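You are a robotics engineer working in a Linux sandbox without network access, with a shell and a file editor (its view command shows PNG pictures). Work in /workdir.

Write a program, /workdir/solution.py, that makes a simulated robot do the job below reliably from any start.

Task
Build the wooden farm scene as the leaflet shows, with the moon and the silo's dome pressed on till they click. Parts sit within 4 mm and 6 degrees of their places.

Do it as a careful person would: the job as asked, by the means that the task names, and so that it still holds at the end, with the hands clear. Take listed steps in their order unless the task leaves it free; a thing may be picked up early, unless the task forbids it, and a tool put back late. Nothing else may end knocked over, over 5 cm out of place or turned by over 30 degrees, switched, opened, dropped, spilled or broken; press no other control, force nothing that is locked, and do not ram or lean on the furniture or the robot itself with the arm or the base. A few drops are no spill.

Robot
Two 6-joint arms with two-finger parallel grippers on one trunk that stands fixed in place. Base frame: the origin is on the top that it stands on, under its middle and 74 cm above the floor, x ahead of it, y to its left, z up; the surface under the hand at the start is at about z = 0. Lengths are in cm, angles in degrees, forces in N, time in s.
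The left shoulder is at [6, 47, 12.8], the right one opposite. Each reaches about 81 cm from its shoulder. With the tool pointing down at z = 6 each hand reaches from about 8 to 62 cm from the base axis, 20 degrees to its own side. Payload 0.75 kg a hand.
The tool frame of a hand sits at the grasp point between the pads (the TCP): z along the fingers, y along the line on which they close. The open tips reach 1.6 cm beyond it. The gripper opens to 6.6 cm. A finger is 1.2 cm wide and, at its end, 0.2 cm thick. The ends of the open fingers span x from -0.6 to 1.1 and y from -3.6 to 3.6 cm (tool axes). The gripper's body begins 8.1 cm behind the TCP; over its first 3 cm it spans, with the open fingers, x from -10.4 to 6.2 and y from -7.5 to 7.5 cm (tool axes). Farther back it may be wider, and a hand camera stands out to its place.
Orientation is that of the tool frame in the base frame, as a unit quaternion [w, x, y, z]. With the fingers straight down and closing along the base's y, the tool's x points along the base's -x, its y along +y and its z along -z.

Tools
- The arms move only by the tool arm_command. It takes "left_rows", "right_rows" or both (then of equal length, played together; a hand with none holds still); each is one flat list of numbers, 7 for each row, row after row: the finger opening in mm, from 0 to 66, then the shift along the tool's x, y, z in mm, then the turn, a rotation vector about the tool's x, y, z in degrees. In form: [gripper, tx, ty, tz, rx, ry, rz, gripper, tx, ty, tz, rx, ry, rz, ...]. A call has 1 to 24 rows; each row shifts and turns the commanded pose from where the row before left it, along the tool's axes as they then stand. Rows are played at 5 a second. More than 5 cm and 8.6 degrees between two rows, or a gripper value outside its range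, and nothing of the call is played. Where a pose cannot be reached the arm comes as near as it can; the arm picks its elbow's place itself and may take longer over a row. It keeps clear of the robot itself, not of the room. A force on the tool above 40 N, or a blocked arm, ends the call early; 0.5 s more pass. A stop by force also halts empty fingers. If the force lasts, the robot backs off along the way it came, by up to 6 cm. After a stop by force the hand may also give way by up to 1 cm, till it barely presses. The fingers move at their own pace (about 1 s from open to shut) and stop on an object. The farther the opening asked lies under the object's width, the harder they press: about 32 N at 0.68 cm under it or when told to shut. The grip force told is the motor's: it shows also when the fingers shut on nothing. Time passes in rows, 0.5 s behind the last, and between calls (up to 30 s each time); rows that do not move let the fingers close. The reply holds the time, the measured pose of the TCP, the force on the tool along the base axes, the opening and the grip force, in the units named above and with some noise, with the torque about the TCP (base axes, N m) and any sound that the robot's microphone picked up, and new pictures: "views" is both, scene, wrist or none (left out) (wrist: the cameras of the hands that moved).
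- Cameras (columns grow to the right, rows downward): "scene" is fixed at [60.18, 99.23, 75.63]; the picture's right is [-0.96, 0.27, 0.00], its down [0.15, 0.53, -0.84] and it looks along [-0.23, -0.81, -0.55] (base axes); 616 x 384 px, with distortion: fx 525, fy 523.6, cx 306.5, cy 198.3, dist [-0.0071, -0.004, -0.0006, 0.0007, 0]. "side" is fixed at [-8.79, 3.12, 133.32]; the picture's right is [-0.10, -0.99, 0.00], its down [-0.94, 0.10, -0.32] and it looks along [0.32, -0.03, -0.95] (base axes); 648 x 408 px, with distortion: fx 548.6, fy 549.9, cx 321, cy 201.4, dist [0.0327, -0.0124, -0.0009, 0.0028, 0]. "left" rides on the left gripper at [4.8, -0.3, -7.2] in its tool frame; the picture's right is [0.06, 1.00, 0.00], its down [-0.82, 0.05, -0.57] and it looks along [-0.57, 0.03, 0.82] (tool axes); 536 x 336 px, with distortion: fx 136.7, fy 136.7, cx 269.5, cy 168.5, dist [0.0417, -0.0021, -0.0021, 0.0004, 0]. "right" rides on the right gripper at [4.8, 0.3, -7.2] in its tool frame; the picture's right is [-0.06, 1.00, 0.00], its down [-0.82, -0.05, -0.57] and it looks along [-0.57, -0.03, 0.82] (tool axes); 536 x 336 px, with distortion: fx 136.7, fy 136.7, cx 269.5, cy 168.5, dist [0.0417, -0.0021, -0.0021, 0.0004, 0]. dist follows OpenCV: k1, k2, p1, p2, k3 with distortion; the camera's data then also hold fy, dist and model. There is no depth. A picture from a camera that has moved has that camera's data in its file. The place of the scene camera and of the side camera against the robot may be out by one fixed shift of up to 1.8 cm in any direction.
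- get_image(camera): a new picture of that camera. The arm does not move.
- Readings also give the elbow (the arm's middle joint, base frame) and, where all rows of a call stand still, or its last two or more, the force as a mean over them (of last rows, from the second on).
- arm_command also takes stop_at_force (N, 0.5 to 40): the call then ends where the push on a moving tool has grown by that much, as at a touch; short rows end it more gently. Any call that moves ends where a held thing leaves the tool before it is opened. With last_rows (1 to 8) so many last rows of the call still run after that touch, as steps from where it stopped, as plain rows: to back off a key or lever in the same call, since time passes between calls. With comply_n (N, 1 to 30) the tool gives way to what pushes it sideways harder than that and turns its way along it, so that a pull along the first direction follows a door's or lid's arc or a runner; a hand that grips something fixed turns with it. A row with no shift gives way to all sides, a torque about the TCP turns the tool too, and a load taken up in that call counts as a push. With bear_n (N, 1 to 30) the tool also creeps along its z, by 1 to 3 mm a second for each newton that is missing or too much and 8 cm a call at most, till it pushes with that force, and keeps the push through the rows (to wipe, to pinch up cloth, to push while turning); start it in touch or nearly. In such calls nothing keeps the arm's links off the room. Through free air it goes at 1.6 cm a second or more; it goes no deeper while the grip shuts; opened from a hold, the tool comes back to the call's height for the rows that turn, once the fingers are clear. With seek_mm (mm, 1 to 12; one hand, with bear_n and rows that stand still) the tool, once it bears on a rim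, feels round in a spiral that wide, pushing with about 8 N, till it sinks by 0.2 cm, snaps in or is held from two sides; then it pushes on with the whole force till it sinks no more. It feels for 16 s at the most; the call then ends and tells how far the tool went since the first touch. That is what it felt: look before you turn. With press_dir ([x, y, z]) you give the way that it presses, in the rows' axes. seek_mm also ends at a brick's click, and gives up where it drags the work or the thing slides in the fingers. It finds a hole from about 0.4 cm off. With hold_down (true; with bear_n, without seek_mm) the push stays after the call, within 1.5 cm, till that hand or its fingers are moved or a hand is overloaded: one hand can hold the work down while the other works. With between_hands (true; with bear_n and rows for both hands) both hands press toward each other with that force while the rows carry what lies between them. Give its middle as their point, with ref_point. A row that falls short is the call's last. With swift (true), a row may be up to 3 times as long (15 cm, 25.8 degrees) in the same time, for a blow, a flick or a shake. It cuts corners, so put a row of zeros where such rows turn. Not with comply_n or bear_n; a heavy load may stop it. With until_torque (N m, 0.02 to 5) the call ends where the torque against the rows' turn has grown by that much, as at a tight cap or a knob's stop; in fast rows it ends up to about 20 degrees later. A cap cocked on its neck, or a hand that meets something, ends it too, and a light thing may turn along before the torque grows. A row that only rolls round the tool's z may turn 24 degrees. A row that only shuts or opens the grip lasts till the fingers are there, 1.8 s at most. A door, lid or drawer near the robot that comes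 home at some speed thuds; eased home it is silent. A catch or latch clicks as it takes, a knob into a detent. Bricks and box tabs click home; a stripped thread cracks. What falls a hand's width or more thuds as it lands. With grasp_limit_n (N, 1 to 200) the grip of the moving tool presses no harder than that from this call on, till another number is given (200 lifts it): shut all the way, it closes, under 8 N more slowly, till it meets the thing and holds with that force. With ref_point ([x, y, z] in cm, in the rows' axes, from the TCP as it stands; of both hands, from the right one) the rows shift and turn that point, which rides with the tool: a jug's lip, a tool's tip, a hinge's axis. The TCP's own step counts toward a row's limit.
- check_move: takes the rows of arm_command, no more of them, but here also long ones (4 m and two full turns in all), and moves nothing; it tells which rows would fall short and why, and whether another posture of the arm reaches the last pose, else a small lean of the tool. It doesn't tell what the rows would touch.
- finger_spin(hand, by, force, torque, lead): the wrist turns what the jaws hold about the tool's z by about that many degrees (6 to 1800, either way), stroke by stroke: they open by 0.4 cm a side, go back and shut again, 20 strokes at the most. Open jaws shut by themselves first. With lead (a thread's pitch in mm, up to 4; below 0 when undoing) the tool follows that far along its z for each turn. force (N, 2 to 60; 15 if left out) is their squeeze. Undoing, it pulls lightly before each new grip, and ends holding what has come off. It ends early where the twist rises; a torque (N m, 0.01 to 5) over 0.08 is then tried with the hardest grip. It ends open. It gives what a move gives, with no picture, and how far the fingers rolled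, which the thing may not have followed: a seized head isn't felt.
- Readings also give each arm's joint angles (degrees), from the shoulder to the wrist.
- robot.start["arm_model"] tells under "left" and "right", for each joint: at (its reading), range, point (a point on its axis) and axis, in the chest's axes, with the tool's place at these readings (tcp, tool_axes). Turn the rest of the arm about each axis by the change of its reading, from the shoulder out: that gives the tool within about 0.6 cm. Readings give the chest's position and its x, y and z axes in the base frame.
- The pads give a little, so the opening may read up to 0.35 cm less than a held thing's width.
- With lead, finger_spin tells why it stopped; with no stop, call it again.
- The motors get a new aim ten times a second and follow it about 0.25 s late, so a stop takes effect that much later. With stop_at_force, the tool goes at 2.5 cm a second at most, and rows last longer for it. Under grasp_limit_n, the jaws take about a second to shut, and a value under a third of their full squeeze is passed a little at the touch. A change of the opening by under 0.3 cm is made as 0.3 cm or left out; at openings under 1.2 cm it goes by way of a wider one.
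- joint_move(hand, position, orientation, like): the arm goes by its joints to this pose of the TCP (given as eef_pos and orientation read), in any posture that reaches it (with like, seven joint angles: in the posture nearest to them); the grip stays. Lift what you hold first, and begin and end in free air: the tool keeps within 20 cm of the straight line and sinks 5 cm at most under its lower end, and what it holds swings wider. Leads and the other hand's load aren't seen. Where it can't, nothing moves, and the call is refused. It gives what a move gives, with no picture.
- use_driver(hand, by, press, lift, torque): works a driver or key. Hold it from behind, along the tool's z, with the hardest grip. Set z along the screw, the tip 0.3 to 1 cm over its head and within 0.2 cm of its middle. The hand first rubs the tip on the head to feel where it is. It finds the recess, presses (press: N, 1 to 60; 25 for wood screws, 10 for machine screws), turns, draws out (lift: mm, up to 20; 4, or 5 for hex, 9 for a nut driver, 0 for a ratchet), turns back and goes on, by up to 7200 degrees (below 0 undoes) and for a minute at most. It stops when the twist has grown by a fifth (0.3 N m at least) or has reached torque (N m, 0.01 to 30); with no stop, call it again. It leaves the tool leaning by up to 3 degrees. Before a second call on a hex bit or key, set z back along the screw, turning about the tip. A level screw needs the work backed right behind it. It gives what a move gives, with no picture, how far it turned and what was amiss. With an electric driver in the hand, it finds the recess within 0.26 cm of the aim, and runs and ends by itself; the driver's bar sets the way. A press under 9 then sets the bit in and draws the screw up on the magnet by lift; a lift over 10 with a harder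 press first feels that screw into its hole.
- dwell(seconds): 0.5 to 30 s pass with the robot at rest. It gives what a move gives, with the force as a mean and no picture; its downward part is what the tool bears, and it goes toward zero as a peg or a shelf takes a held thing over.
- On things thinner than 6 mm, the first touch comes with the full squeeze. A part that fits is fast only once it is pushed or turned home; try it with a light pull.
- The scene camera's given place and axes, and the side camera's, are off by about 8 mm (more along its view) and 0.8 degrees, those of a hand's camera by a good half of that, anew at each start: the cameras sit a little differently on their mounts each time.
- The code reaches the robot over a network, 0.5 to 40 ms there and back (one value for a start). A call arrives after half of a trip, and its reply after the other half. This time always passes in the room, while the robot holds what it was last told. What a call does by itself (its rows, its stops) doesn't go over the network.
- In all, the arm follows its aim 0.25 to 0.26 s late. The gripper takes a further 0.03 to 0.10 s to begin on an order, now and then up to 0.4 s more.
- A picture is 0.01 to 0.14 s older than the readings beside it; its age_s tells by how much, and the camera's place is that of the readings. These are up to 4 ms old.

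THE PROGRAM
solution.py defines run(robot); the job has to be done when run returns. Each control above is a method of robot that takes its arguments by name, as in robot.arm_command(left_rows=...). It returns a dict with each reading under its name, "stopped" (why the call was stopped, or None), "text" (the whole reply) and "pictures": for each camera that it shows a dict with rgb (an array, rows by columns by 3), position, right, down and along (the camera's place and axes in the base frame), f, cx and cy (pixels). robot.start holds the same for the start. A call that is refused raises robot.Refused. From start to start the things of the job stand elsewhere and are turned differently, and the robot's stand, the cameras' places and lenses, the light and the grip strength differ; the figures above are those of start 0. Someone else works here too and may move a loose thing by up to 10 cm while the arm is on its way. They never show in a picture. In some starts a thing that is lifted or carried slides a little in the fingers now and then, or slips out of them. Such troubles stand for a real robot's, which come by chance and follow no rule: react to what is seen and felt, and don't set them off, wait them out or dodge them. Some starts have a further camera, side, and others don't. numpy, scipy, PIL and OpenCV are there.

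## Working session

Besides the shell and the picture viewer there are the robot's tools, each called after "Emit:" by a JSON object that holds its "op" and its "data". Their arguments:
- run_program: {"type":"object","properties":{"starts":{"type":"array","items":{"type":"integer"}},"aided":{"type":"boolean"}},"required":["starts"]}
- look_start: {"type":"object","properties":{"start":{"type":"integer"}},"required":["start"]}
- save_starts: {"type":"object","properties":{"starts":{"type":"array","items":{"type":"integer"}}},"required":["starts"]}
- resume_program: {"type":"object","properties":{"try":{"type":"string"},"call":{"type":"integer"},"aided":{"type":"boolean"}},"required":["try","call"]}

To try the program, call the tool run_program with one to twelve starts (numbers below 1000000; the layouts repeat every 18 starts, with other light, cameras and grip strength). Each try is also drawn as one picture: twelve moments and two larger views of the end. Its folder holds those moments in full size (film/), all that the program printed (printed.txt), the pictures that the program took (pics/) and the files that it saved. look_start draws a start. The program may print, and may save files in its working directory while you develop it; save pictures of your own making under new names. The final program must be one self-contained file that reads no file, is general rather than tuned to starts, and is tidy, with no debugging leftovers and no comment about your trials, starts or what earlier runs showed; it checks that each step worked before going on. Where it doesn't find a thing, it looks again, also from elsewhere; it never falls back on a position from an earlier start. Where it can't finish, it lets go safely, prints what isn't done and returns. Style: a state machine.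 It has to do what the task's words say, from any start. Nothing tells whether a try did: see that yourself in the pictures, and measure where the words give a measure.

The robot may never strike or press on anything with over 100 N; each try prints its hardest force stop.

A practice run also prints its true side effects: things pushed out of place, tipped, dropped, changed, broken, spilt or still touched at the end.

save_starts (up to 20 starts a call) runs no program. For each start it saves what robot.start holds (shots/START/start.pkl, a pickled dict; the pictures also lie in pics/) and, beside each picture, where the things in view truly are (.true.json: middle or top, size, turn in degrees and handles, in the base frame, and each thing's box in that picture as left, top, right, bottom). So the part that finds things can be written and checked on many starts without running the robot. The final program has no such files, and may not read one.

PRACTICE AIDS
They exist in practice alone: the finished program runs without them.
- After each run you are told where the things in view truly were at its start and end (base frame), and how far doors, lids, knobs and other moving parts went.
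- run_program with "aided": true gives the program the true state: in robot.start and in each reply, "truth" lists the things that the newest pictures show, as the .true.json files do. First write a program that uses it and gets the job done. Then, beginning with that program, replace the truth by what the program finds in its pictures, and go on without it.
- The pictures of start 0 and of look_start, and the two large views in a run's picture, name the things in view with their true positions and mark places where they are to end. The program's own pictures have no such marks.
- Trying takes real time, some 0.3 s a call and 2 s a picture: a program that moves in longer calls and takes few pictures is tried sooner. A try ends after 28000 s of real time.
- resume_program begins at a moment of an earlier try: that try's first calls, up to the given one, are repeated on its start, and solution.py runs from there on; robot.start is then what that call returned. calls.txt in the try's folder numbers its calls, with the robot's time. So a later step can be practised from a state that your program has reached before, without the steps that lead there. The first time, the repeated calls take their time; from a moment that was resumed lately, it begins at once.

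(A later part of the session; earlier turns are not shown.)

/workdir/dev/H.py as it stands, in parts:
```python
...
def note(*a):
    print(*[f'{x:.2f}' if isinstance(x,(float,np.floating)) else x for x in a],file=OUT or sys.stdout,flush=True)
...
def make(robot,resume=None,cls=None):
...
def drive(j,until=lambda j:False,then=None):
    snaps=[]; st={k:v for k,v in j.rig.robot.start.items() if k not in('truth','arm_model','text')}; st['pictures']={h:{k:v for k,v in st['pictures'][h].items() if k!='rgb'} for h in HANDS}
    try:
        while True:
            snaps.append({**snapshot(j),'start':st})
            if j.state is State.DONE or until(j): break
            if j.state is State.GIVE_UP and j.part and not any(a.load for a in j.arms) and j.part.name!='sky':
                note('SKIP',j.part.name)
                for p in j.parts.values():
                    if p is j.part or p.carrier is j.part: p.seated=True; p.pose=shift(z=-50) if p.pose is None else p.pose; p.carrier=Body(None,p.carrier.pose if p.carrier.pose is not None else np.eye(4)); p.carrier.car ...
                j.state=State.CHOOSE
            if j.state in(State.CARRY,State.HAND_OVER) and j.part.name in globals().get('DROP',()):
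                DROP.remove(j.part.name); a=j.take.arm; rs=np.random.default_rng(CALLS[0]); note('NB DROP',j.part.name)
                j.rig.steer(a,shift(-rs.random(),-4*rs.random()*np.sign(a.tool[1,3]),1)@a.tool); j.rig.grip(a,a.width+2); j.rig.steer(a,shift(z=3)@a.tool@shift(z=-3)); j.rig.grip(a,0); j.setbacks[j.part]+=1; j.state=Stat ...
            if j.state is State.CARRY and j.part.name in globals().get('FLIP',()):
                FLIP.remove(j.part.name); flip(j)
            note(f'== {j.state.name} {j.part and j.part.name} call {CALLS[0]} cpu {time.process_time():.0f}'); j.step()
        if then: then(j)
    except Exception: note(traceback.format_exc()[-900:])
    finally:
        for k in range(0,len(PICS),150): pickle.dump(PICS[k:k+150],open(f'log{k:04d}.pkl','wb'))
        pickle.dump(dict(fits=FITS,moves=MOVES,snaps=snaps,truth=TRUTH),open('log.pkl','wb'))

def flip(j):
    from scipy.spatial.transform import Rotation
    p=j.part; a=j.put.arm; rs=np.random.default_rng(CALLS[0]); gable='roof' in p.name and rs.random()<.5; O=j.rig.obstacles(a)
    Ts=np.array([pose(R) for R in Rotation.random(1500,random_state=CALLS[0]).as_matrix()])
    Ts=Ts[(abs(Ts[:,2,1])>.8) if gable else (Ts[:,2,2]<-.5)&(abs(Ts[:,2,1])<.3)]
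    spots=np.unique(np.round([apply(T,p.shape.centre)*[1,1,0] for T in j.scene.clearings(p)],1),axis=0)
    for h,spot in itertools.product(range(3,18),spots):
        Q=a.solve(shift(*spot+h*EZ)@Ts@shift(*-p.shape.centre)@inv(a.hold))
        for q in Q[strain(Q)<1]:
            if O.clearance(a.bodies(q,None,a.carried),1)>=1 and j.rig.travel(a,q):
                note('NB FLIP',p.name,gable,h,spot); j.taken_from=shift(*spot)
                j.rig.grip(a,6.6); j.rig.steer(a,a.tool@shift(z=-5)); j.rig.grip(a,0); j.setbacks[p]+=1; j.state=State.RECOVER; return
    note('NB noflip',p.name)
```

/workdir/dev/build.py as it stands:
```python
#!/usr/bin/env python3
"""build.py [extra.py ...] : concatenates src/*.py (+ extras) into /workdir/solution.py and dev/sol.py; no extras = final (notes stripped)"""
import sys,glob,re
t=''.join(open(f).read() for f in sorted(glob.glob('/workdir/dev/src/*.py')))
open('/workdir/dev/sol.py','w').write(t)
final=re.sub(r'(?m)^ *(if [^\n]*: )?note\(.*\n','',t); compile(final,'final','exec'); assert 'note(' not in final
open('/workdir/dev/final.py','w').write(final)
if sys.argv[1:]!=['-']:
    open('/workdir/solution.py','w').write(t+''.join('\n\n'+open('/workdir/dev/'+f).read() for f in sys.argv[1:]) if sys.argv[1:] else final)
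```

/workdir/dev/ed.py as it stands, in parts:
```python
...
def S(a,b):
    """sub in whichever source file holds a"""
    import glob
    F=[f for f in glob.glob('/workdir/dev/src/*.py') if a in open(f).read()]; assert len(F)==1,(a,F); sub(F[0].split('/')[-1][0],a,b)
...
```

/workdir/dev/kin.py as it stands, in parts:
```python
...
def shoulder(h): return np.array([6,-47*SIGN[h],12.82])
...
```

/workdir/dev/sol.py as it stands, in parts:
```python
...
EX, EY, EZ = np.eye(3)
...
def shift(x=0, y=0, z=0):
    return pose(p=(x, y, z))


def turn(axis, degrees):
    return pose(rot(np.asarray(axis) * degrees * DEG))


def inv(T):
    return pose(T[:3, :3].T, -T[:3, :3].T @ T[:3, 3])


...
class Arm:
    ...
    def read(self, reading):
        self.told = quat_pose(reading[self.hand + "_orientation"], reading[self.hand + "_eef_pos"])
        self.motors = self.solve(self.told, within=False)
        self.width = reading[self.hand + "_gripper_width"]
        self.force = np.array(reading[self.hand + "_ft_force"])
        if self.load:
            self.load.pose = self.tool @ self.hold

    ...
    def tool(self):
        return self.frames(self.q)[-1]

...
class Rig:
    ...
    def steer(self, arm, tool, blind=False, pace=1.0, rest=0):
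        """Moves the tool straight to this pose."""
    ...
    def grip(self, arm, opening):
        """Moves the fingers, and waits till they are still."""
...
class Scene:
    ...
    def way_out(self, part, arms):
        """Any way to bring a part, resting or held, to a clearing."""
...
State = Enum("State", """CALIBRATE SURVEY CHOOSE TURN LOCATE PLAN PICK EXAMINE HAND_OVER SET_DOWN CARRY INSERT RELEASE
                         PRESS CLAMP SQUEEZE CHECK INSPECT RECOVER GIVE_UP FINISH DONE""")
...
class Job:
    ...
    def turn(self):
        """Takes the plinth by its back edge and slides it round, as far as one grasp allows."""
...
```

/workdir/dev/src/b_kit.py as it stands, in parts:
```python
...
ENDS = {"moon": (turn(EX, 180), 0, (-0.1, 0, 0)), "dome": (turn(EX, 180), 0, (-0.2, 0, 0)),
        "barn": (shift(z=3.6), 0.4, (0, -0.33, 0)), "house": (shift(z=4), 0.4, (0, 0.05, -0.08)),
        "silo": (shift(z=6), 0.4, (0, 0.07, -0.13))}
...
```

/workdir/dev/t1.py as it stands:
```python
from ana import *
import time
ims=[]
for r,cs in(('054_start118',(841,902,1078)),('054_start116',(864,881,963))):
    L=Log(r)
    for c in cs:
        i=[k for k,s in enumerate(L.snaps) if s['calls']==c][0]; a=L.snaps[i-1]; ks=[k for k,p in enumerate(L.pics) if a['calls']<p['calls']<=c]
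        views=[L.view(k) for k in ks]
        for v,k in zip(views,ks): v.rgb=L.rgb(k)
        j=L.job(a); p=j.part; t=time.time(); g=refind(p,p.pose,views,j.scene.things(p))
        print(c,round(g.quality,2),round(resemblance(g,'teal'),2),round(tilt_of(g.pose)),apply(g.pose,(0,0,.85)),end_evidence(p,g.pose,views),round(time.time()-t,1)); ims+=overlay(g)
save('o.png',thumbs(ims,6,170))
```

View /workdir/dev/o.png

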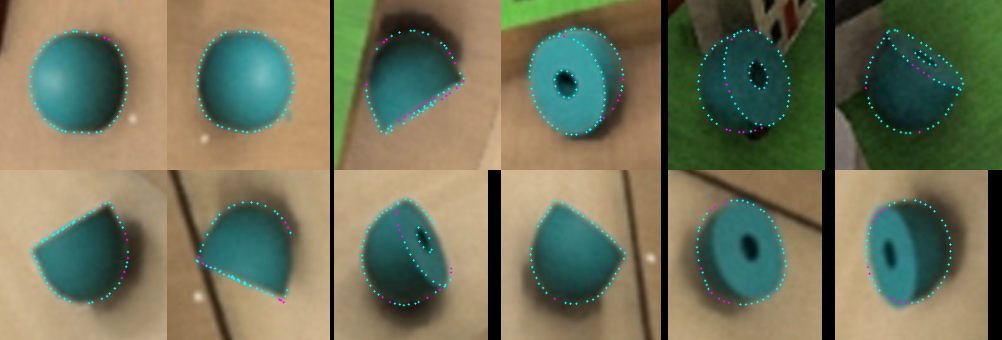

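```bash
cd /workdir/dev; cat > e1.py <<'E'
from ed import *
S('''        flips = [turn(EX, tilt) for tilt in range(0, 360, 90 if name == "barn" else 180 if name in ENDS else 360)]
        flips += [turn(EZ, yaw) @ turn(EX, tilt) for tilt in (45, 90, 135) for yaw in range(0, 360, 45) if name == "dome"]
        self.flips = [shift(*self.bulk.centre) @ flip @ shift(*-self.bulk.centre) for flip in flips]
''','')
S('''    It is the same after 1/turns of a full turn, and looks much the same after each of its flips.''','''    It is the same after 1/turns of a full turn.''')
S('''    @property
    def goal(self):''','''    def lookalikes(self, place):
        """This pose, and the others in which the part would look much the same. A dome that has rolled lies on its shoulder."""
        middle = shift(*self.bulk.centre)
        step = 90 if self.name == "barn" else 180 if self.name in ENDS else 360
        poses = [place @ middle @ turn(EX, tilt) for tilt in range(0, 360, step)]
        if self.name == "dome":
            spot = shift(*poses[0][:3, 3])
            poses += [spot] + [spot @ turn(EZ, yaw) @ turn(EX, 125) for yaw in range(0, 360, 20)]
        return [T @ inv(middle) for T in poses]

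    @property
    def goal(self):''')
S('''[place @ flip], spread, others) for flip in part.flips), key=merit)''','''[start], spread, others) for start in part.lookalikes(place)), key=merit)''')
E
python3 e1.py; grep -n "flips" src/*; python3 build.py -; python3 t1.py; sed -n '335,362p' ../runs/054_start122/notes.txt | grep -v "^stick\|^pq\|^plinth\|^measure" | sed 's/  */ /g; s/ cpu.*//; s/\[ /[/g' | cut -c1-105 | head -12;  sed -n '46,83p' ../runs/054_start130/notes.txt | grep -v "^stick\|^pq\|^plinth\|^measure" | sed 's/  */ /g; s/ cpu.*//; s/\[ /[/g' | cut -c1-105; python3 - <<'E'
from util import *
f=sorted(glob.glob('/workdir/runs/054_start122/film/*'))[-1]; im=cv2.imread(f); print(im.shape); cv2.imwrite('o2.png',im)
E
```

```text
841 0.92 0.92 0 [ 31.11 -24.3    1.52] 0 0.8
902 0.78 0.77 122 [24.62 -4.5   1.99] 1.0 0.8
1078 0.74 0.73 123 [32.39  1.52  4.45] 1.0 0.9
864 0.71 0.7 125 [18.75 -8.71  1.31] 0 0.7
881 0.65 0.64 128 [18.77 -8.71  1.4 ] 1.0 1.1
963 0.61 0.6 123 [18.18 -0.04  1.72] -0.7359967231750488 1.1
NB FLIP dome False 15 [15. -7. 0.]
== RECOVER dome call 914
== LOCATE dome call 924
located 0.00 [0. -0.02 -0. -0. 0. 0.04]
around 0
SETBACK LOCATE dome the dome is not where it was 
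== RECOVER dome call 932
== LOCATE dome call 934
== SURVEY dome call 934
SETBACK SURVEY dome the dome is not found 
== RECOVER dome call 1026
== LOCATE dome call 1028
== LOCATE moon call 163
located 0.71 [0.01 0. 1.15 0.02 -0.16 0.8 ]
== PLAN moon call 173
plan right right False 4.72 (0, 0, 0.85)
== PICK moon call 173
again 0.48 5.91 60.25 [-0.01 -0.02 0.05 -0. -0.08 0. ]
SETBACK PICK moon the moon is not where it was 
== RECOVER moon call 178
== LOCATE moon call 180
located 0.11 [-0.07 -0.92 -0.09 -0.18 1.77 -1.27]
around 0.71
SETBACK LOCATE moon the moon is not where it was 
== RECOVER moon call 187
== LOCATE moon call 189
located 0.71 [-0.04 0.03 0.02 -0.09 -0.17 -1.14]
== PLAN moon call 195
plan right right True 8.48 (0, 0, 0.85)
== PICK moon call 195
again 0.78 42.91 46.00 [0.01 0. -0. -0.54 -0.77 -0.63]
grip 3.30 [0.03 0.01 0.03 -0.04 0.24 -0.07]
== SET_DOWN moon call 212
down [0.03 0.03 0.05]
down [0.06 0.08 0.01]
down [0.03 0.06 -0.03]
down [0.01 0.05 -0.14]
down [0.01 0.05 -0.32]
down [0.01 0.04 -0.52]
== CHOOSE moon call 231
== LOCATE moon call 231
located 0.74 [0. 0.07 -0.05 -0.19 -0.03 3.78]
== PLAN moon call 239
plan right right False 3.56 (0, 0, 0.85)
== PICK moon call 239
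again 0.78 47.86 59.00 [-0.02 -0.02 0.02 -1.67 -1.13 -0.15]
grip 3.28 [-0.03 0.01 0.03 -0.2 -0.13 0.05]
NB FLIP moon False 17 [12. -10. 0.]
(400, 640, 3)
```

View /workdir/dev/o2.png

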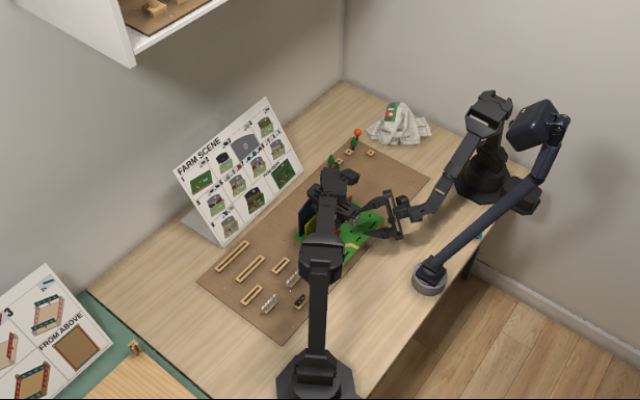

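```bash
cd /workdir/dev; python3 - <<'E'
s=open('H.py').read()
s=s.replace("j.rig.grip(a,6.6); j.rig.steer(a,a.tool@shift(z=-5)); j.rig.grip(a,0); j.setbacks[p]+=1","j.rig.grip(a,6.6); j.rig.grip(a,0); j.setbacks[p]+=1")
s=s.replace('''            note(f'== {j.state.name}''','''            if globals().get('LIE') and j.part and j.part.name=='moon':
                p=j.part
                if j.state is State.PLAN and len(LIE)==2: LIE.pop(); p.pose=p.lookalikes(p.pose)[1]; note('NB LIE')
                elif j.state is State.CARRY: LIE.pop(); p.pose=shift(*p.centre); j.put=j.scene.way_out(p,j.arms).put; j.state=State.SET_DOWN; note('NB LAID')
            note(f'== {j.state.name}''')
open('H.py','w').write(s)
E
cat > r9.py <<'E'
FLIP=['house roof','dome','barn roof']; LIE=[1,1]
def run(robot):
    drive(make(robot,globals().get('RESUME')),lambda j:j.parts['barn roof'].seated)
E
sed -i 's/rs.random()<.5; O=/rs.random()<.0; O=/' H.py; python3 build.py H.py r9.py
```

```text
(no output)
```

```bash
cd /workdir; ls; ls dev dev/src; cat dev/r9.py 2>/dev/null || cat dev/src/r9.py; wc -l solution.py dev/src/*
```

```text
dev
pics
runs
shots
solution.py
start0
dev:
H.py
R.py
a.txt
ana.py
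b
b.txt
bench
bn.py
bo.py
build.py
c1.py
c2.py
cams3.pkl
cap.py
col.pkl
col2.pkl
col4.pkl
cs.py
d1.py
d2.py
data.py
e1.py
e2.py
e3.py
e4.py
e5.py
ed.py
explib.py
f1.py
f2.py
fa.pkl
fb.pkl
fc.pkl
final.py
final_052.py
fl.py
found.pkl
g1.py
hp
hq.py
hs.py
ih.py
k1.py
k2.py
k3.py
k4.py
kcal.pkl
kin.py
l1.py
l2.py
m1.py
mfit.py
n
o.png
o1.py
o2.png
o2.py
o3.py
o4.py
p1.py
plinth.pkl
r0.py
r1.py
r2.py
r3.py
r4.py
r5.py
r6.py
r7.py
r8.py
r9.py
res.py
rp.py
rq.py
sfit.py
sl.py
sol.py
src
src_041
sv.py
t1.py
t2.py
t3.py
t4.py
tints.pkl
tn.py
tones.py
util.py
w
x.py
y.py

dev/src:
a_base.py
b_kit.py
c_arm.py
d_see.py
e_rig.py
f_plan.py
g_scene.py
h_job.py
FLIP=['house roof','dome','barn roof']; LIE=[1,1]
def run(robot):
    drive(make(robot,globals().get('RESUME')),lambda j:j.parts['barn roof'].seated)
  2541 solution.py
   226 dev/src/a_base.py
   241 dev/src/b_kit.py
   230 dev/src/c_arm.py
   451 dev/src/d_see.py
   193 dev/src/e_rig.py
   161 dev/src/f_plan.py
   197 dev/src/g_scene.py
   738 dev/src/h_job.py
  4978 total
```

Emit:
{"op": "run_program", "data": {"starts": [130,118,116,119]}}

```text
start 130: the program ran to its end; ended at 359 s after 228 calls; force stops 0; side effects: farm moon is still touched; picture: runs/055_start130/film.png
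truly, at the start (base frame, cm): farm plinth middle [30.0, -2.0, 2.5], turned -90.0 degrees; night sky panel middle [46.6, 25.0, 8.4], turned -90.0 degrees; wide hill middle [39.5, 25.0, 5.3], turned -90.0 degrees; dark green hill middle [33.0, 31.5, 3.7], turned -90.0 degrees; ploughed hill middle [33.0, 18.5, 3.4], turned -90.0 degrees; picket fence middle [26.5, 31.0, 2.6], turned -90.0 degrees; picket fence middle [26.5, 20.0, 2.6], turned -90.0 degrees; wooden cow middle [20.0, 25.4, 3.0], turned -90.0 degrees; tall fir middle [46.3, 0.8, 5.0], turned 27.0 degrees; short fir middle [32.2, -43.0, 3.4], turned 9.0 degrees; short fir middle [51.0, -31.5, 3.4], turned -61.0 degrees; autumn tree middle [43.9, -39.1, 3.3], turned 171.0 degrees; wooden barn middle [38.4, -20.2, 2.8], turned -132.0 degrees; barn roof middle [28.0, -22.0, 2.1], turned -90.0 degrees; wooden house middle [40.6, -27.4, 3.0], turned -70.0 degrees; house roof middle [24.8, -35.5, 2.1], turned -18.0 degrees
truly, at the end (base frame, cm): farm plinth middle [30.0, -2.0, 2.5], turned -90.0 degrees; night sky panel middle [37.5, -2.0, 9.7], turned -90.0 degrees; wide hill middle [39.5, 25.0, 5.3], turned -90.0 degrees; dark green hill middle [33.0, 31.5, 3.7], turned -90.0 degrees; ploughed hill middle [33.0, 18.5, 3.4], turned -90.0 degrees; picket fence middle [26.5, 31.0, 2.6], turned -90.0 degrees; picket fence middle [26.5, 20.0, 2.6], turned -90.0 degrees; wooden cow middle [20.0, 25.3, 3.0], turned -90.0 degrees; tall fir middle [46.3, 0.8, 5.0], turned 27.0 degrees; short fir middle [32.2, -43.0, 3.4], turned 9.0 degrees; short fir middle [51.0, -31.5, 3.4], turned -61.0 degrees; autumn tree middle [43.9, -39.1, 3.3], turned 171.0 degrees; wooden barn middle [38.4, -20.2, 2.8], turned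 -132.0 degrees; barn roof middle [28.0, -22.0, 2.1], turned -90.0 degrees; wooden house middle [40.6, -27.4, 3.0], turned -70.0 degrees; house roof middle [24.8, -35.5, 2.1], turned -18.0 degrees

start 118: the program ran to its end; ended at 1631 s after 1155 calls; force stops 0; side effects: none; picture: runs/055_start118/film.png
truly, at the start (base frame, cm): farm plinth middle [35.0, 3.0, 2.5], turned -90.0 degrees; night sky panel middle [51.6, 30.0, 8.4], turned -90.0 degrees; wide hill middle [44.5, 30.0, 5.3], turned -90.0 degrees; dark green hill middle [38.0, 36.5, 3.7], turned -90.0 degrees; ploughed hill middle [38.0, 23.5, 3.4], turned -90.0 degrees; picket fence middle [31.5, 36.0, 2.6], turned -90.0 degrees; picket fence middle [31.5, 25.0, 2.6], turned -90.0 degrees; wooden cow middle [25.0, 30.4, 3.0], turned -90.0 degrees; tall fir middle [50.0, -5.0, 5.0], turned 71.0 degrees; short fir middle [40.5, -33.4, 4.0], turned 156.0 degrees; short fir middle [62.7, -31.4, 1.2], turned 67.0 degrees; autumn tree middle [48.8, -34.1, 3.3], turned 120.0 degrees; wooden barn middle [52.5, 13.0, 2.8], turned 161.0 degrees; barn roof middle [33.0, -17.0, 2.1], turned -90.0 degrees; wooden house middle [34.0, -34.7, 3.0], turned 53.0 degrees; house roof middle [19.2, -22.8, 1.7], turned 90.0 degrees
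truly, at the end (base frame, cm): farm plinth middle [35.0, 3.0, 2.5], turned -90.0 degrees; night sky panel middle [42.4, 3.0, 9.7], turned -90.0 degrees; wide hill middle [40.3, 3.0, 6.6], turned -90.0 degrees; dark green hill middle [38.2, 8.5, 5.0], turned -90.0 degrees; ploughed hill middle [38.1, -2.5, 4.7], turned -90.0 degrees; picket fence middle [31.5, 36.0, 2.6], turned -90.0 degrees; picket fence middle [31.5, 25.0, 2.6], turned -90.0 degrees; wooden cow middle [25.0, 30.3, 3.0], turned -90.0 degrees; tall fir middle [50.0, -5.0, 5.0], turned 71.0 degrees; short fir middle [40.5, -33.4, 4.0], turned 156.0 degrees; short fir middle [62.7, -31.4, 1.2], turned 67.0 degrees; autumn tree middle [48.8, -34.1, 3.3], turned 120.0 degrees; wooden barn middle [34.2, 9.2, 5.4], turned -91.0 degrees; barn roof middle [34.2, 9.2, 8.3], turned 89.0 degrees; wooden house middle [33.5, -2.2, 5.6], turned -90.0 degrees; house roof middle [33.5, -2.2, 8.7], turned 89.0 degrees

start 116: the program ran to its end; ended at 1675 s after 1188 calls; force stops 0; side effects: none; picture: runs/055_start116/film.png
truly, at the start (base frame, cm): farm plinth middle [35.2, 3.5, 2.5], turned -90.0 degrees; night sky panel middle [52.0, 30.5, 8.4], turned -90.0 degrees; wide hill middle [44.8, 30.5, 5.3], turned -90.0 degrees; dark green hill middle [38.4, 37.0, 3.7], turned -90.0 degrees; ploughed hill middle [38.3, 24.0, 3.4], turned -90.0 degrees; picket fence middle [31.9, 36.5, 2.6], turned -90.0 degrees; picket fence middle [31.8, 25.5, 2.6], turned -90.0 degrees; wooden cow middle [25.3, 30.9, 3.0], turned -90.0 degrees; tall fir middle [49.6, -6.6, 5.0], turned 150.0 degrees; short fir middle [44.9, -19.1, 4.0], turned 76.0 degrees; short fir middle [47.8, -37.9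, 3.4], turned 116.0 degrees; autumn tree middle [37.9, -37.7, 2.7], turned 13.0 degrees; wooden barn middle [52.3, 11.0, 2.8], turned -18.0 degrees; barn roof middle [19.3, -17.7, 1.8], turned 144.0 degrees; wooden house middle [56.3, -31.9, 2.8], turned 21.0 degrees; house roof middle [30.6, -35.1, 2.1], turned -76.0 degrees
truly, at the end (base frame, cm): farm plinth middle [35.2, 3.5, 2.5], turned -90.0 degrees; night sky panel middle [42.6, 3.5, 9.7], turned -90.0 degrees; wide hill middle [40.5, 3.5, 6.6], turned -90.0 degrees; dark green hill middle [38.5, 9.0, 5.0], turned -90.0 degrees; ploughed hill middle [38.4, -1.9, 4.7], turned -90.0 degrees; picket fence middle [31.9, 36.5, 2.6], turned -90.0 degrees; picket fence middle [31.8, 25.5, 2.6], turned -90.0 degrees; wooden cow middle [25.3, 30.9, 3.0], turned -90.0 degrees; tall fir middle [49.6, -6.6, 5.0], turned 150.0 degrees; short fir middle [44.9, -19.1, 4.0], turned 75.0 degrees; short fir middle [47.8, -37.9, 3.4], turned 116.0 degrees; autumn tree middle [37.9, -37.7, 2.7], turned 13.0 degrees; wooden barn middle [34.5, 9.8, 5.4], turned -90.0 degrees; barn roof middle [34.5, 9.8, 8.3], turned -90.0 degrees; wooden house middle [33.8, -1.6, 5.6], turned -91.0 degrees; house roof middle [33.8, -1.6, 8.7], turned 90.0 degrees

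start 119: the program ran to its end; ended at 1613 s after 1166 calls; force stops 0; side effects: none; picture: runs/055_start119/film.png
truly, at the start (base frame, cm): farm plinth middle [35.0, 3.0, 2.5], turned -90.0 degrees; night sky panel middle [51.6, 30.0, 8.4], turned -90.0 degrees; wide hill middle [44.5, 30.0, 5.3], turned -90.0 degrees; dark green hill middle [38.0, 36.5, 3.7], turned -90.0 degrees; ploughed hill middle [38.0, 23.5, 3.4], turned -90.0 degrees; picket fence middle [31.5, 36.0, 2.6], turned -90.0 degrees; picket fence middle [31.5, 25.0, 2.6], turned -90.0 degrees; wooden cow middle [25.0, 30.4, 3.0], turned -90.0 degrees; tall fir middle [51.7, 3.7, 5.0], turned -118.0 degrees; short fir middle [44.7, -22.8, 4.0], turned -164.0 degrees; short fir middle [47.1, -31.6, 4.0], turned -123.0 degrees; autumn tree middle [53.4, -35.3, 3.3], turned -54.0 degrees; wooden barn middle [38.1, -18.6, 2.8], turned -47.0 degrees; barn roof middle [13.0, -25.7, 1.5], turned -66.0 degrees; wooden house middle [40.4, -28.0, 3.0], turned 29.0 degrees; house roof middle [33.0, -25.5, 2.1], turned -90.0 degrees
truly, at the end (base frame, cm): farm plinth middle [35.0, 3.0, 2.5], turned -90.0 degrees; night sky panel middle [42.4, 3.0, 9.7], turned -90.0 degrees; wide hill middle [40.3, 3.0, 6.6], turned -90.0 degrees; dark green hill middle [38.2, 8.5, 5.0], turned -90.0 degrees; ploughed hill middle [38.2, -2.5, 4.7], turned -90.0 degrees; picket fence middle [31.5, 36.0, 2.6], turned -90.0 degrees; picket fence middle [31.5, 25.0, 2.6], turned -90.0 degrees; wooden cow middle [25.0, 30.4, 3.0], turned -90.0 degrees; tall fir middle [51.7, 3.7, 5.0], turned -118.0 degrees; short fir middle [44.7, -22.8, 4.0], turned -164.0 degrees; short fir middle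 [47.1, -31.6, 4.0], turned -123.0 degrees; autumn tree middle [53.4, -35.3, 3.3], turned -54.0 degrees; wooden barn middle [34.2, 9.2, 5.4], turned -90.0 degrees; barn roof middle [34.2, 9.3, 8.3], turned 90.0 degrees; wooden house middle [33.6, -2.2, 5.6], turned -90.0 degrees; house roof middle [33.5, -2.2, 8.7], turned 90.0 degrees
```

```bash
cd /workdir; for s in 130 118 116 119; do echo "#### $s"; cat runs/055_start$s/printed.txt | tail -5; grep "FLIP\|LIE\|LAID\|STOPPED\|SETBACK\|SKIP\|== HAND_OVER" runs/055_start$s/notes.txt | cut -c1-200; done; cat dev/H.py
```

```text
#### 130
NB LIE
    elif j.state is State.CARRY: LIE.pop(); p.pose=shift(*p.centre); j.put=j.scene.way_out(p,j.arms).put; j.state=State.SET_DOWN; note('NB LAID')
#### 118
NB LIE
== HAND_OVER moon call 220 cpu 38
NB LAID
== HAND_OVER moon call 300 cpu 45
== HAND_OVER ploughed hill call 476 cpu 57
NB FLIP dome False 10 [ 33. -31.   0.]
SETBACK LOCATE dome the dome is not where it was 
== HAND_OVER dome call 925 cpu 91
NB FLIP barn roof False 15 [ 15. -25.   0.]
SETBACK LOCATE barn roof the barn roof is not where it was 
== HAND_OVER barn roof call 1090 cpu 106
#### 116
NB LIE
== HAND_OVER moon call 190 cpu 28
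NB LAID
== HAND_OVER moon call 266 cpu 35
== HAND_OVER ploughed hill call 446 cpu 47
NB FLIP house roof False 17 [15. -7.  0.]
SETBACK LOCATE house roof the house roof is not where it was 
== HAND_OVER house roof call 866 cpu 77
NB FLIP dome False 10 [18. -7.  0.]
SETBACK LOCATE dome the dome is not where it was 
== HAND_OVER dome call 996 cpu 92
NB FLIP barn roof False 8 [15. -7.  0.]
SETBACK LOCATE barn roof the barn roof is not where it was 
#### 119
NB LIE
== HAND_OVER moon call 195 cpu 30
NB LAID
== HAND_OVER moon call 275 cpu 37
== HAND_OVER ploughed hill call 456 cpu 49
NB FLIP house roof False 17 [15. -7.  0.]
SETBACK LOCATE house roof the house roof is not where it was 
== HAND_OVER house roof call 859 cpu 77
NB FLIP dome False 11 [18. -7.  0.]
SETBACK LOCATE dome the dome is not where it was 
NB FLIP barn roof False 9 [ 15. -25.   0.]
SETBACK LOCATE barn roof the barn roof is not where it was 
# dev harness
import pickle, time, sys, traceback, base64
np.set_printoptions(suppress=True, linewidth=220, precision=2)
DEGS=np.array([1,1,1,DEG,DEG,DEG]); OUT=None; JOB=None; PICS=[]; FITS=[]; MOVES=[]; CALLS=[0]; TRUTH=[]
def note(*a):
    print(*[f'{x:.2f}' if isinstance(x,(float,np.floating)) else x for x in a],file=OUT or sys.stdout,flush=True)
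class Spy:
    def __init__(s,r): s.r=r; s.start=r.start; s.Refused=r.Refused; s.last=None
    def __getattr__(s,n):
        def f(**k):
            if globals().get('WEAK') and n=='arm_command' and JOB.state is State.SQUEEZE: k['grasp_limit_n']=200 if list(k.values())[0][0] else WEAK
            CALLS[0]+=1; r=getattr(s.r,n)(**k); s.last=r
            odd=[l for l in r['text'].split('\n') if l.strip() and not l.startswith(('time_s','left_','right_','chest','picture','left joints','right joints'))] if n!='get_image' else []
            if odd: MOVES.append(('text',CALLS[0],odd))
            if r.get('stopped'): note('STOPPED',CALLS[0],r['stopped'])
            return r
        return f
def snapshot(j):
    s=j.scene; nm=lambda p:p and p.name
    return dict(calls=CALLS[0],state=j.state.name,part=nm(j.part),held=nm(s.held),bodies={k:getattr(s,k).pose for k in('plinth','rack','mat','leaflet','bag')},
      parts={n:{k:v for k,v in vars(p).items() if k in('pose','seated','clicked','faced')} for n,p in s.parts.items()},
      arms={a.hand:{k:(nm(v) if k=='load' else v and vars(v) if k=='grasp' else v) for k,v in vars(a).items()} for a in j.arms})
def restore(j,d):
    j.calibrated=True; s=j.scene; P=s.parts; CALLS[0]=d['calls']; j.state=State[d['state']]; j.part=P.get(d['part']); s.held=P.get(d['held']); s.unseen=s.unseen[:1] if d['state']=='SURVEY' else []
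    for k,v in d['bodies'].items(): getattr(s,k).pose=v
    for n,v in d['parts'].items(): vars(P[n]).update(v)
    for a in j.arms: vars(a).update(d['arms'][a.hand]); a.load=P.get(a.load); a.grasp=Grasp(a.grasp['tool'],a.grasp['pinch']) if isinstance(a.grasp,dict) else None
_fit=fit
def fit(views,guesses,*a,**k):
    r=_fit(views,guesses,*a,**k)
    if sys._getframe(1).f_code.co_name not in('search','attempt','best_fit'): keep(guesses)
    return r
_best_fit=best_fit
def best_fit(*a,**k):
    g=_best_fit(*a,**k); keep([g]); return g
def keep(guesses):
        FITS.append(dict(calls=CALLS[0],by=sys._getframe(2).f_code.co_name,part=JOB and JOB.part and JOB.part.name,poses=[g.pose for g in guesses],
          edges=[[(getattr(e.view,'no',-1),np.float32(e.at+e.across*(e.miss-e.left)[:,None]),(e.weight>.3)&(abs(e.left)<.8)) for e in g.edges] for g in guesses]))
def make(robot,resume=None,cls=None):
    global JOB,OUT
    OUT=open('notes.txt','w'); spy=Spy(robot)
    if resume:
        d=pickle.loads(base64.b64decode(resume)); spy.start=d['start']; spy.joint_move=lambda **k:None
    j=JOB=(cls or Job)(spy); rig=j.rig; spy.__dict__.pop('joint_move',None)
    if resume: restore(j,d)
    view,follow=rig.view,rig.follow
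    def v(arm,picture=None,**k):
        if picture is None:
            r=spy.get_image(camera=arm.hand); picture=r['pictures'][arm.hand]; TRUTH.append((CALLS[0],r.get('truth')))
        w=view(arm,picture,**k); w.no=len(PICS)
        PICS.append(dict(calls=CALLS[0],hand=arm.hand,pic={**picture,'rgb':cv2.imencode('.jpg',picture['rgb'],[cv2.IMWRITE_JPEG_QUALITY,98,cv2.IMWRITE_JPEG_SAMPLING_FACTOR,cv2.IMWRITE_JPEG_SAMPLING_FACTOR_444])[1]},snap=snapshot(j))); return w
    def f(arm,path,blind=False,*a,**k):
        try: follow(arm,path,blind,*a,**k)
        finally:
            p=arm.load; MOVES.append(('move',CALLS[0],j.state.name,arm.hand,blind,arm.lag,arm.q-arm.meant,arm.force,arm.width,gap(inv(p.goal)@p.pose,np.eye(4))/DEGS if p is not None and hasattr(p,'seat') else None,arm.aim,arm.motors,arm.drag,arm.q,p is not None))
    rig.view,rig.follow=v,f
    return j
def drive(j,until=lambda j:False,then=None):
    snaps=[]; st={k:v for k,v in j.rig.robot.start.items() if k not in('truth','arm_model','text')}; st['pictures']={h:{k:v for k,v in st['pictures'][h].items() if k!='rgb'} for h in HANDS}
    try:
        while True:
            snaps.append({**snapshot(j),'start':st})
            if j.state is State.DONE or until(j): break
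            if j.state is State.GIVE_UP and j.part and not any(a.load for a in j.arms) and j.part.name!='sky':
                note('SKIP',j.part.name)
                for p in j.parts.values():
                    if p is j.part or p.carrier is j.part: p.seated=True; p.pose=shift(z=-50) if p.pose is None else p.pose; p.carrier=Body(None,p.carrier.pose if p.carrier.pose is not None else np.eye(4)); p.carrier.carrier=p; p.clicked=True
                j.state=State.CHOOSE
            if j.state in(State.CARRY,State.HAND_OVER) and j.part.name in globals().get('DROP',()):
                DROP.remove(j.part.name); a=j.take.arm; rs=np.random.default_rng(CALLS[0]); note('NB DROP',j.part.name)
                j.rig.steer(a,shift(-rs.random(),-4*rs.random()*np.sign(a.tool[1,3]),1)@a.tool); j.rig.grip(a,a.width+2); j.rig.steer(a,shift(z=3)@a.tool@shift(z=-3)); j.rig.grip(a,0); j.setbacks[j.part]+=1; j.state=State.RECOVER
            if j.state is State.CARRY and j.part.name in globals().get('FLIP',()):
                FLIP.remove(j.part.name); flip(j)
            if globals().get('LIE') and j.part and j.part.name=='moon':
                p=j.part
                if j.state is State.PLAN and len(LIE)==2: LIE.pop(); p.pose=p.lookalikes(p.pose)[1]; note('NB LIE')
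                elif j.state is State.CARRY: LIE.pop(); p.pose=shift(*p.centre); j.put=j.scene.way_out(p,j.arms).put; j.state=State.SET_DOWN; note('NB LAID')
            note(f'== {j.state.name} {j.part and j.part.name} call {CALLS[0]} cpu {time.process_time():.0f}'); j.step()
        if then: then(j)
    except Exception: note(traceback.format_exc()[-900:])
    finally:
        for k in range(0,len(PICS),150): pickle.dump(PICS[k:k+150],open(f'log{k:04d}.pkl','wb'))
        pickle.dump(dict(fits=FITS,moves=MOVES,snaps=snaps,truth=TRUTH),open('log.pkl','wb'))

def flip(j):
    from scipy.spatial.transform import Rotation
    p=j.part; a=j.put.arm; rs=np.random.default_rng(CALLS[0]); gable='roof' in p.name and rs.random()<.0; O=j.rig.obstacles(a)
    Ts=np.array([pose(R) for R in Rotation.random(1500,random_state=CALLS[0]).as_matrix()])
    Ts=Ts[(abs(Ts[:,2,1])>.8) if gable else (Ts[:,2,2]<-.5)&(abs(Ts[:,2,1])<.3)]
    spots=np.unique(np.round([apply(T,p.shape.centre)*[1,1,0] for T in j.scene.clearings(p)],1),axis=0)
    for h,spot in itertools.product(range(3,18),spots):
        Q=a.solve(shift(*spot+h*EZ)@Ts@shift(*-p.shape.centre)@inv(a.hold))
        for q in Q[strain(Q)<1]:
            if O.clearance(a.bodies(q,None,a.carried),1)>=1 and j.rig.travel(a,q):
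                note('NB FLIP',p.name,gable,h,spot); j.taken_from=shift(*spot)
                j.rig.grip(a,6.6); j.rig.grip(a,0); j.setbacks[p]+=1; j.state=State.RECOVER; return
    note('NB noflip',p.name)
```

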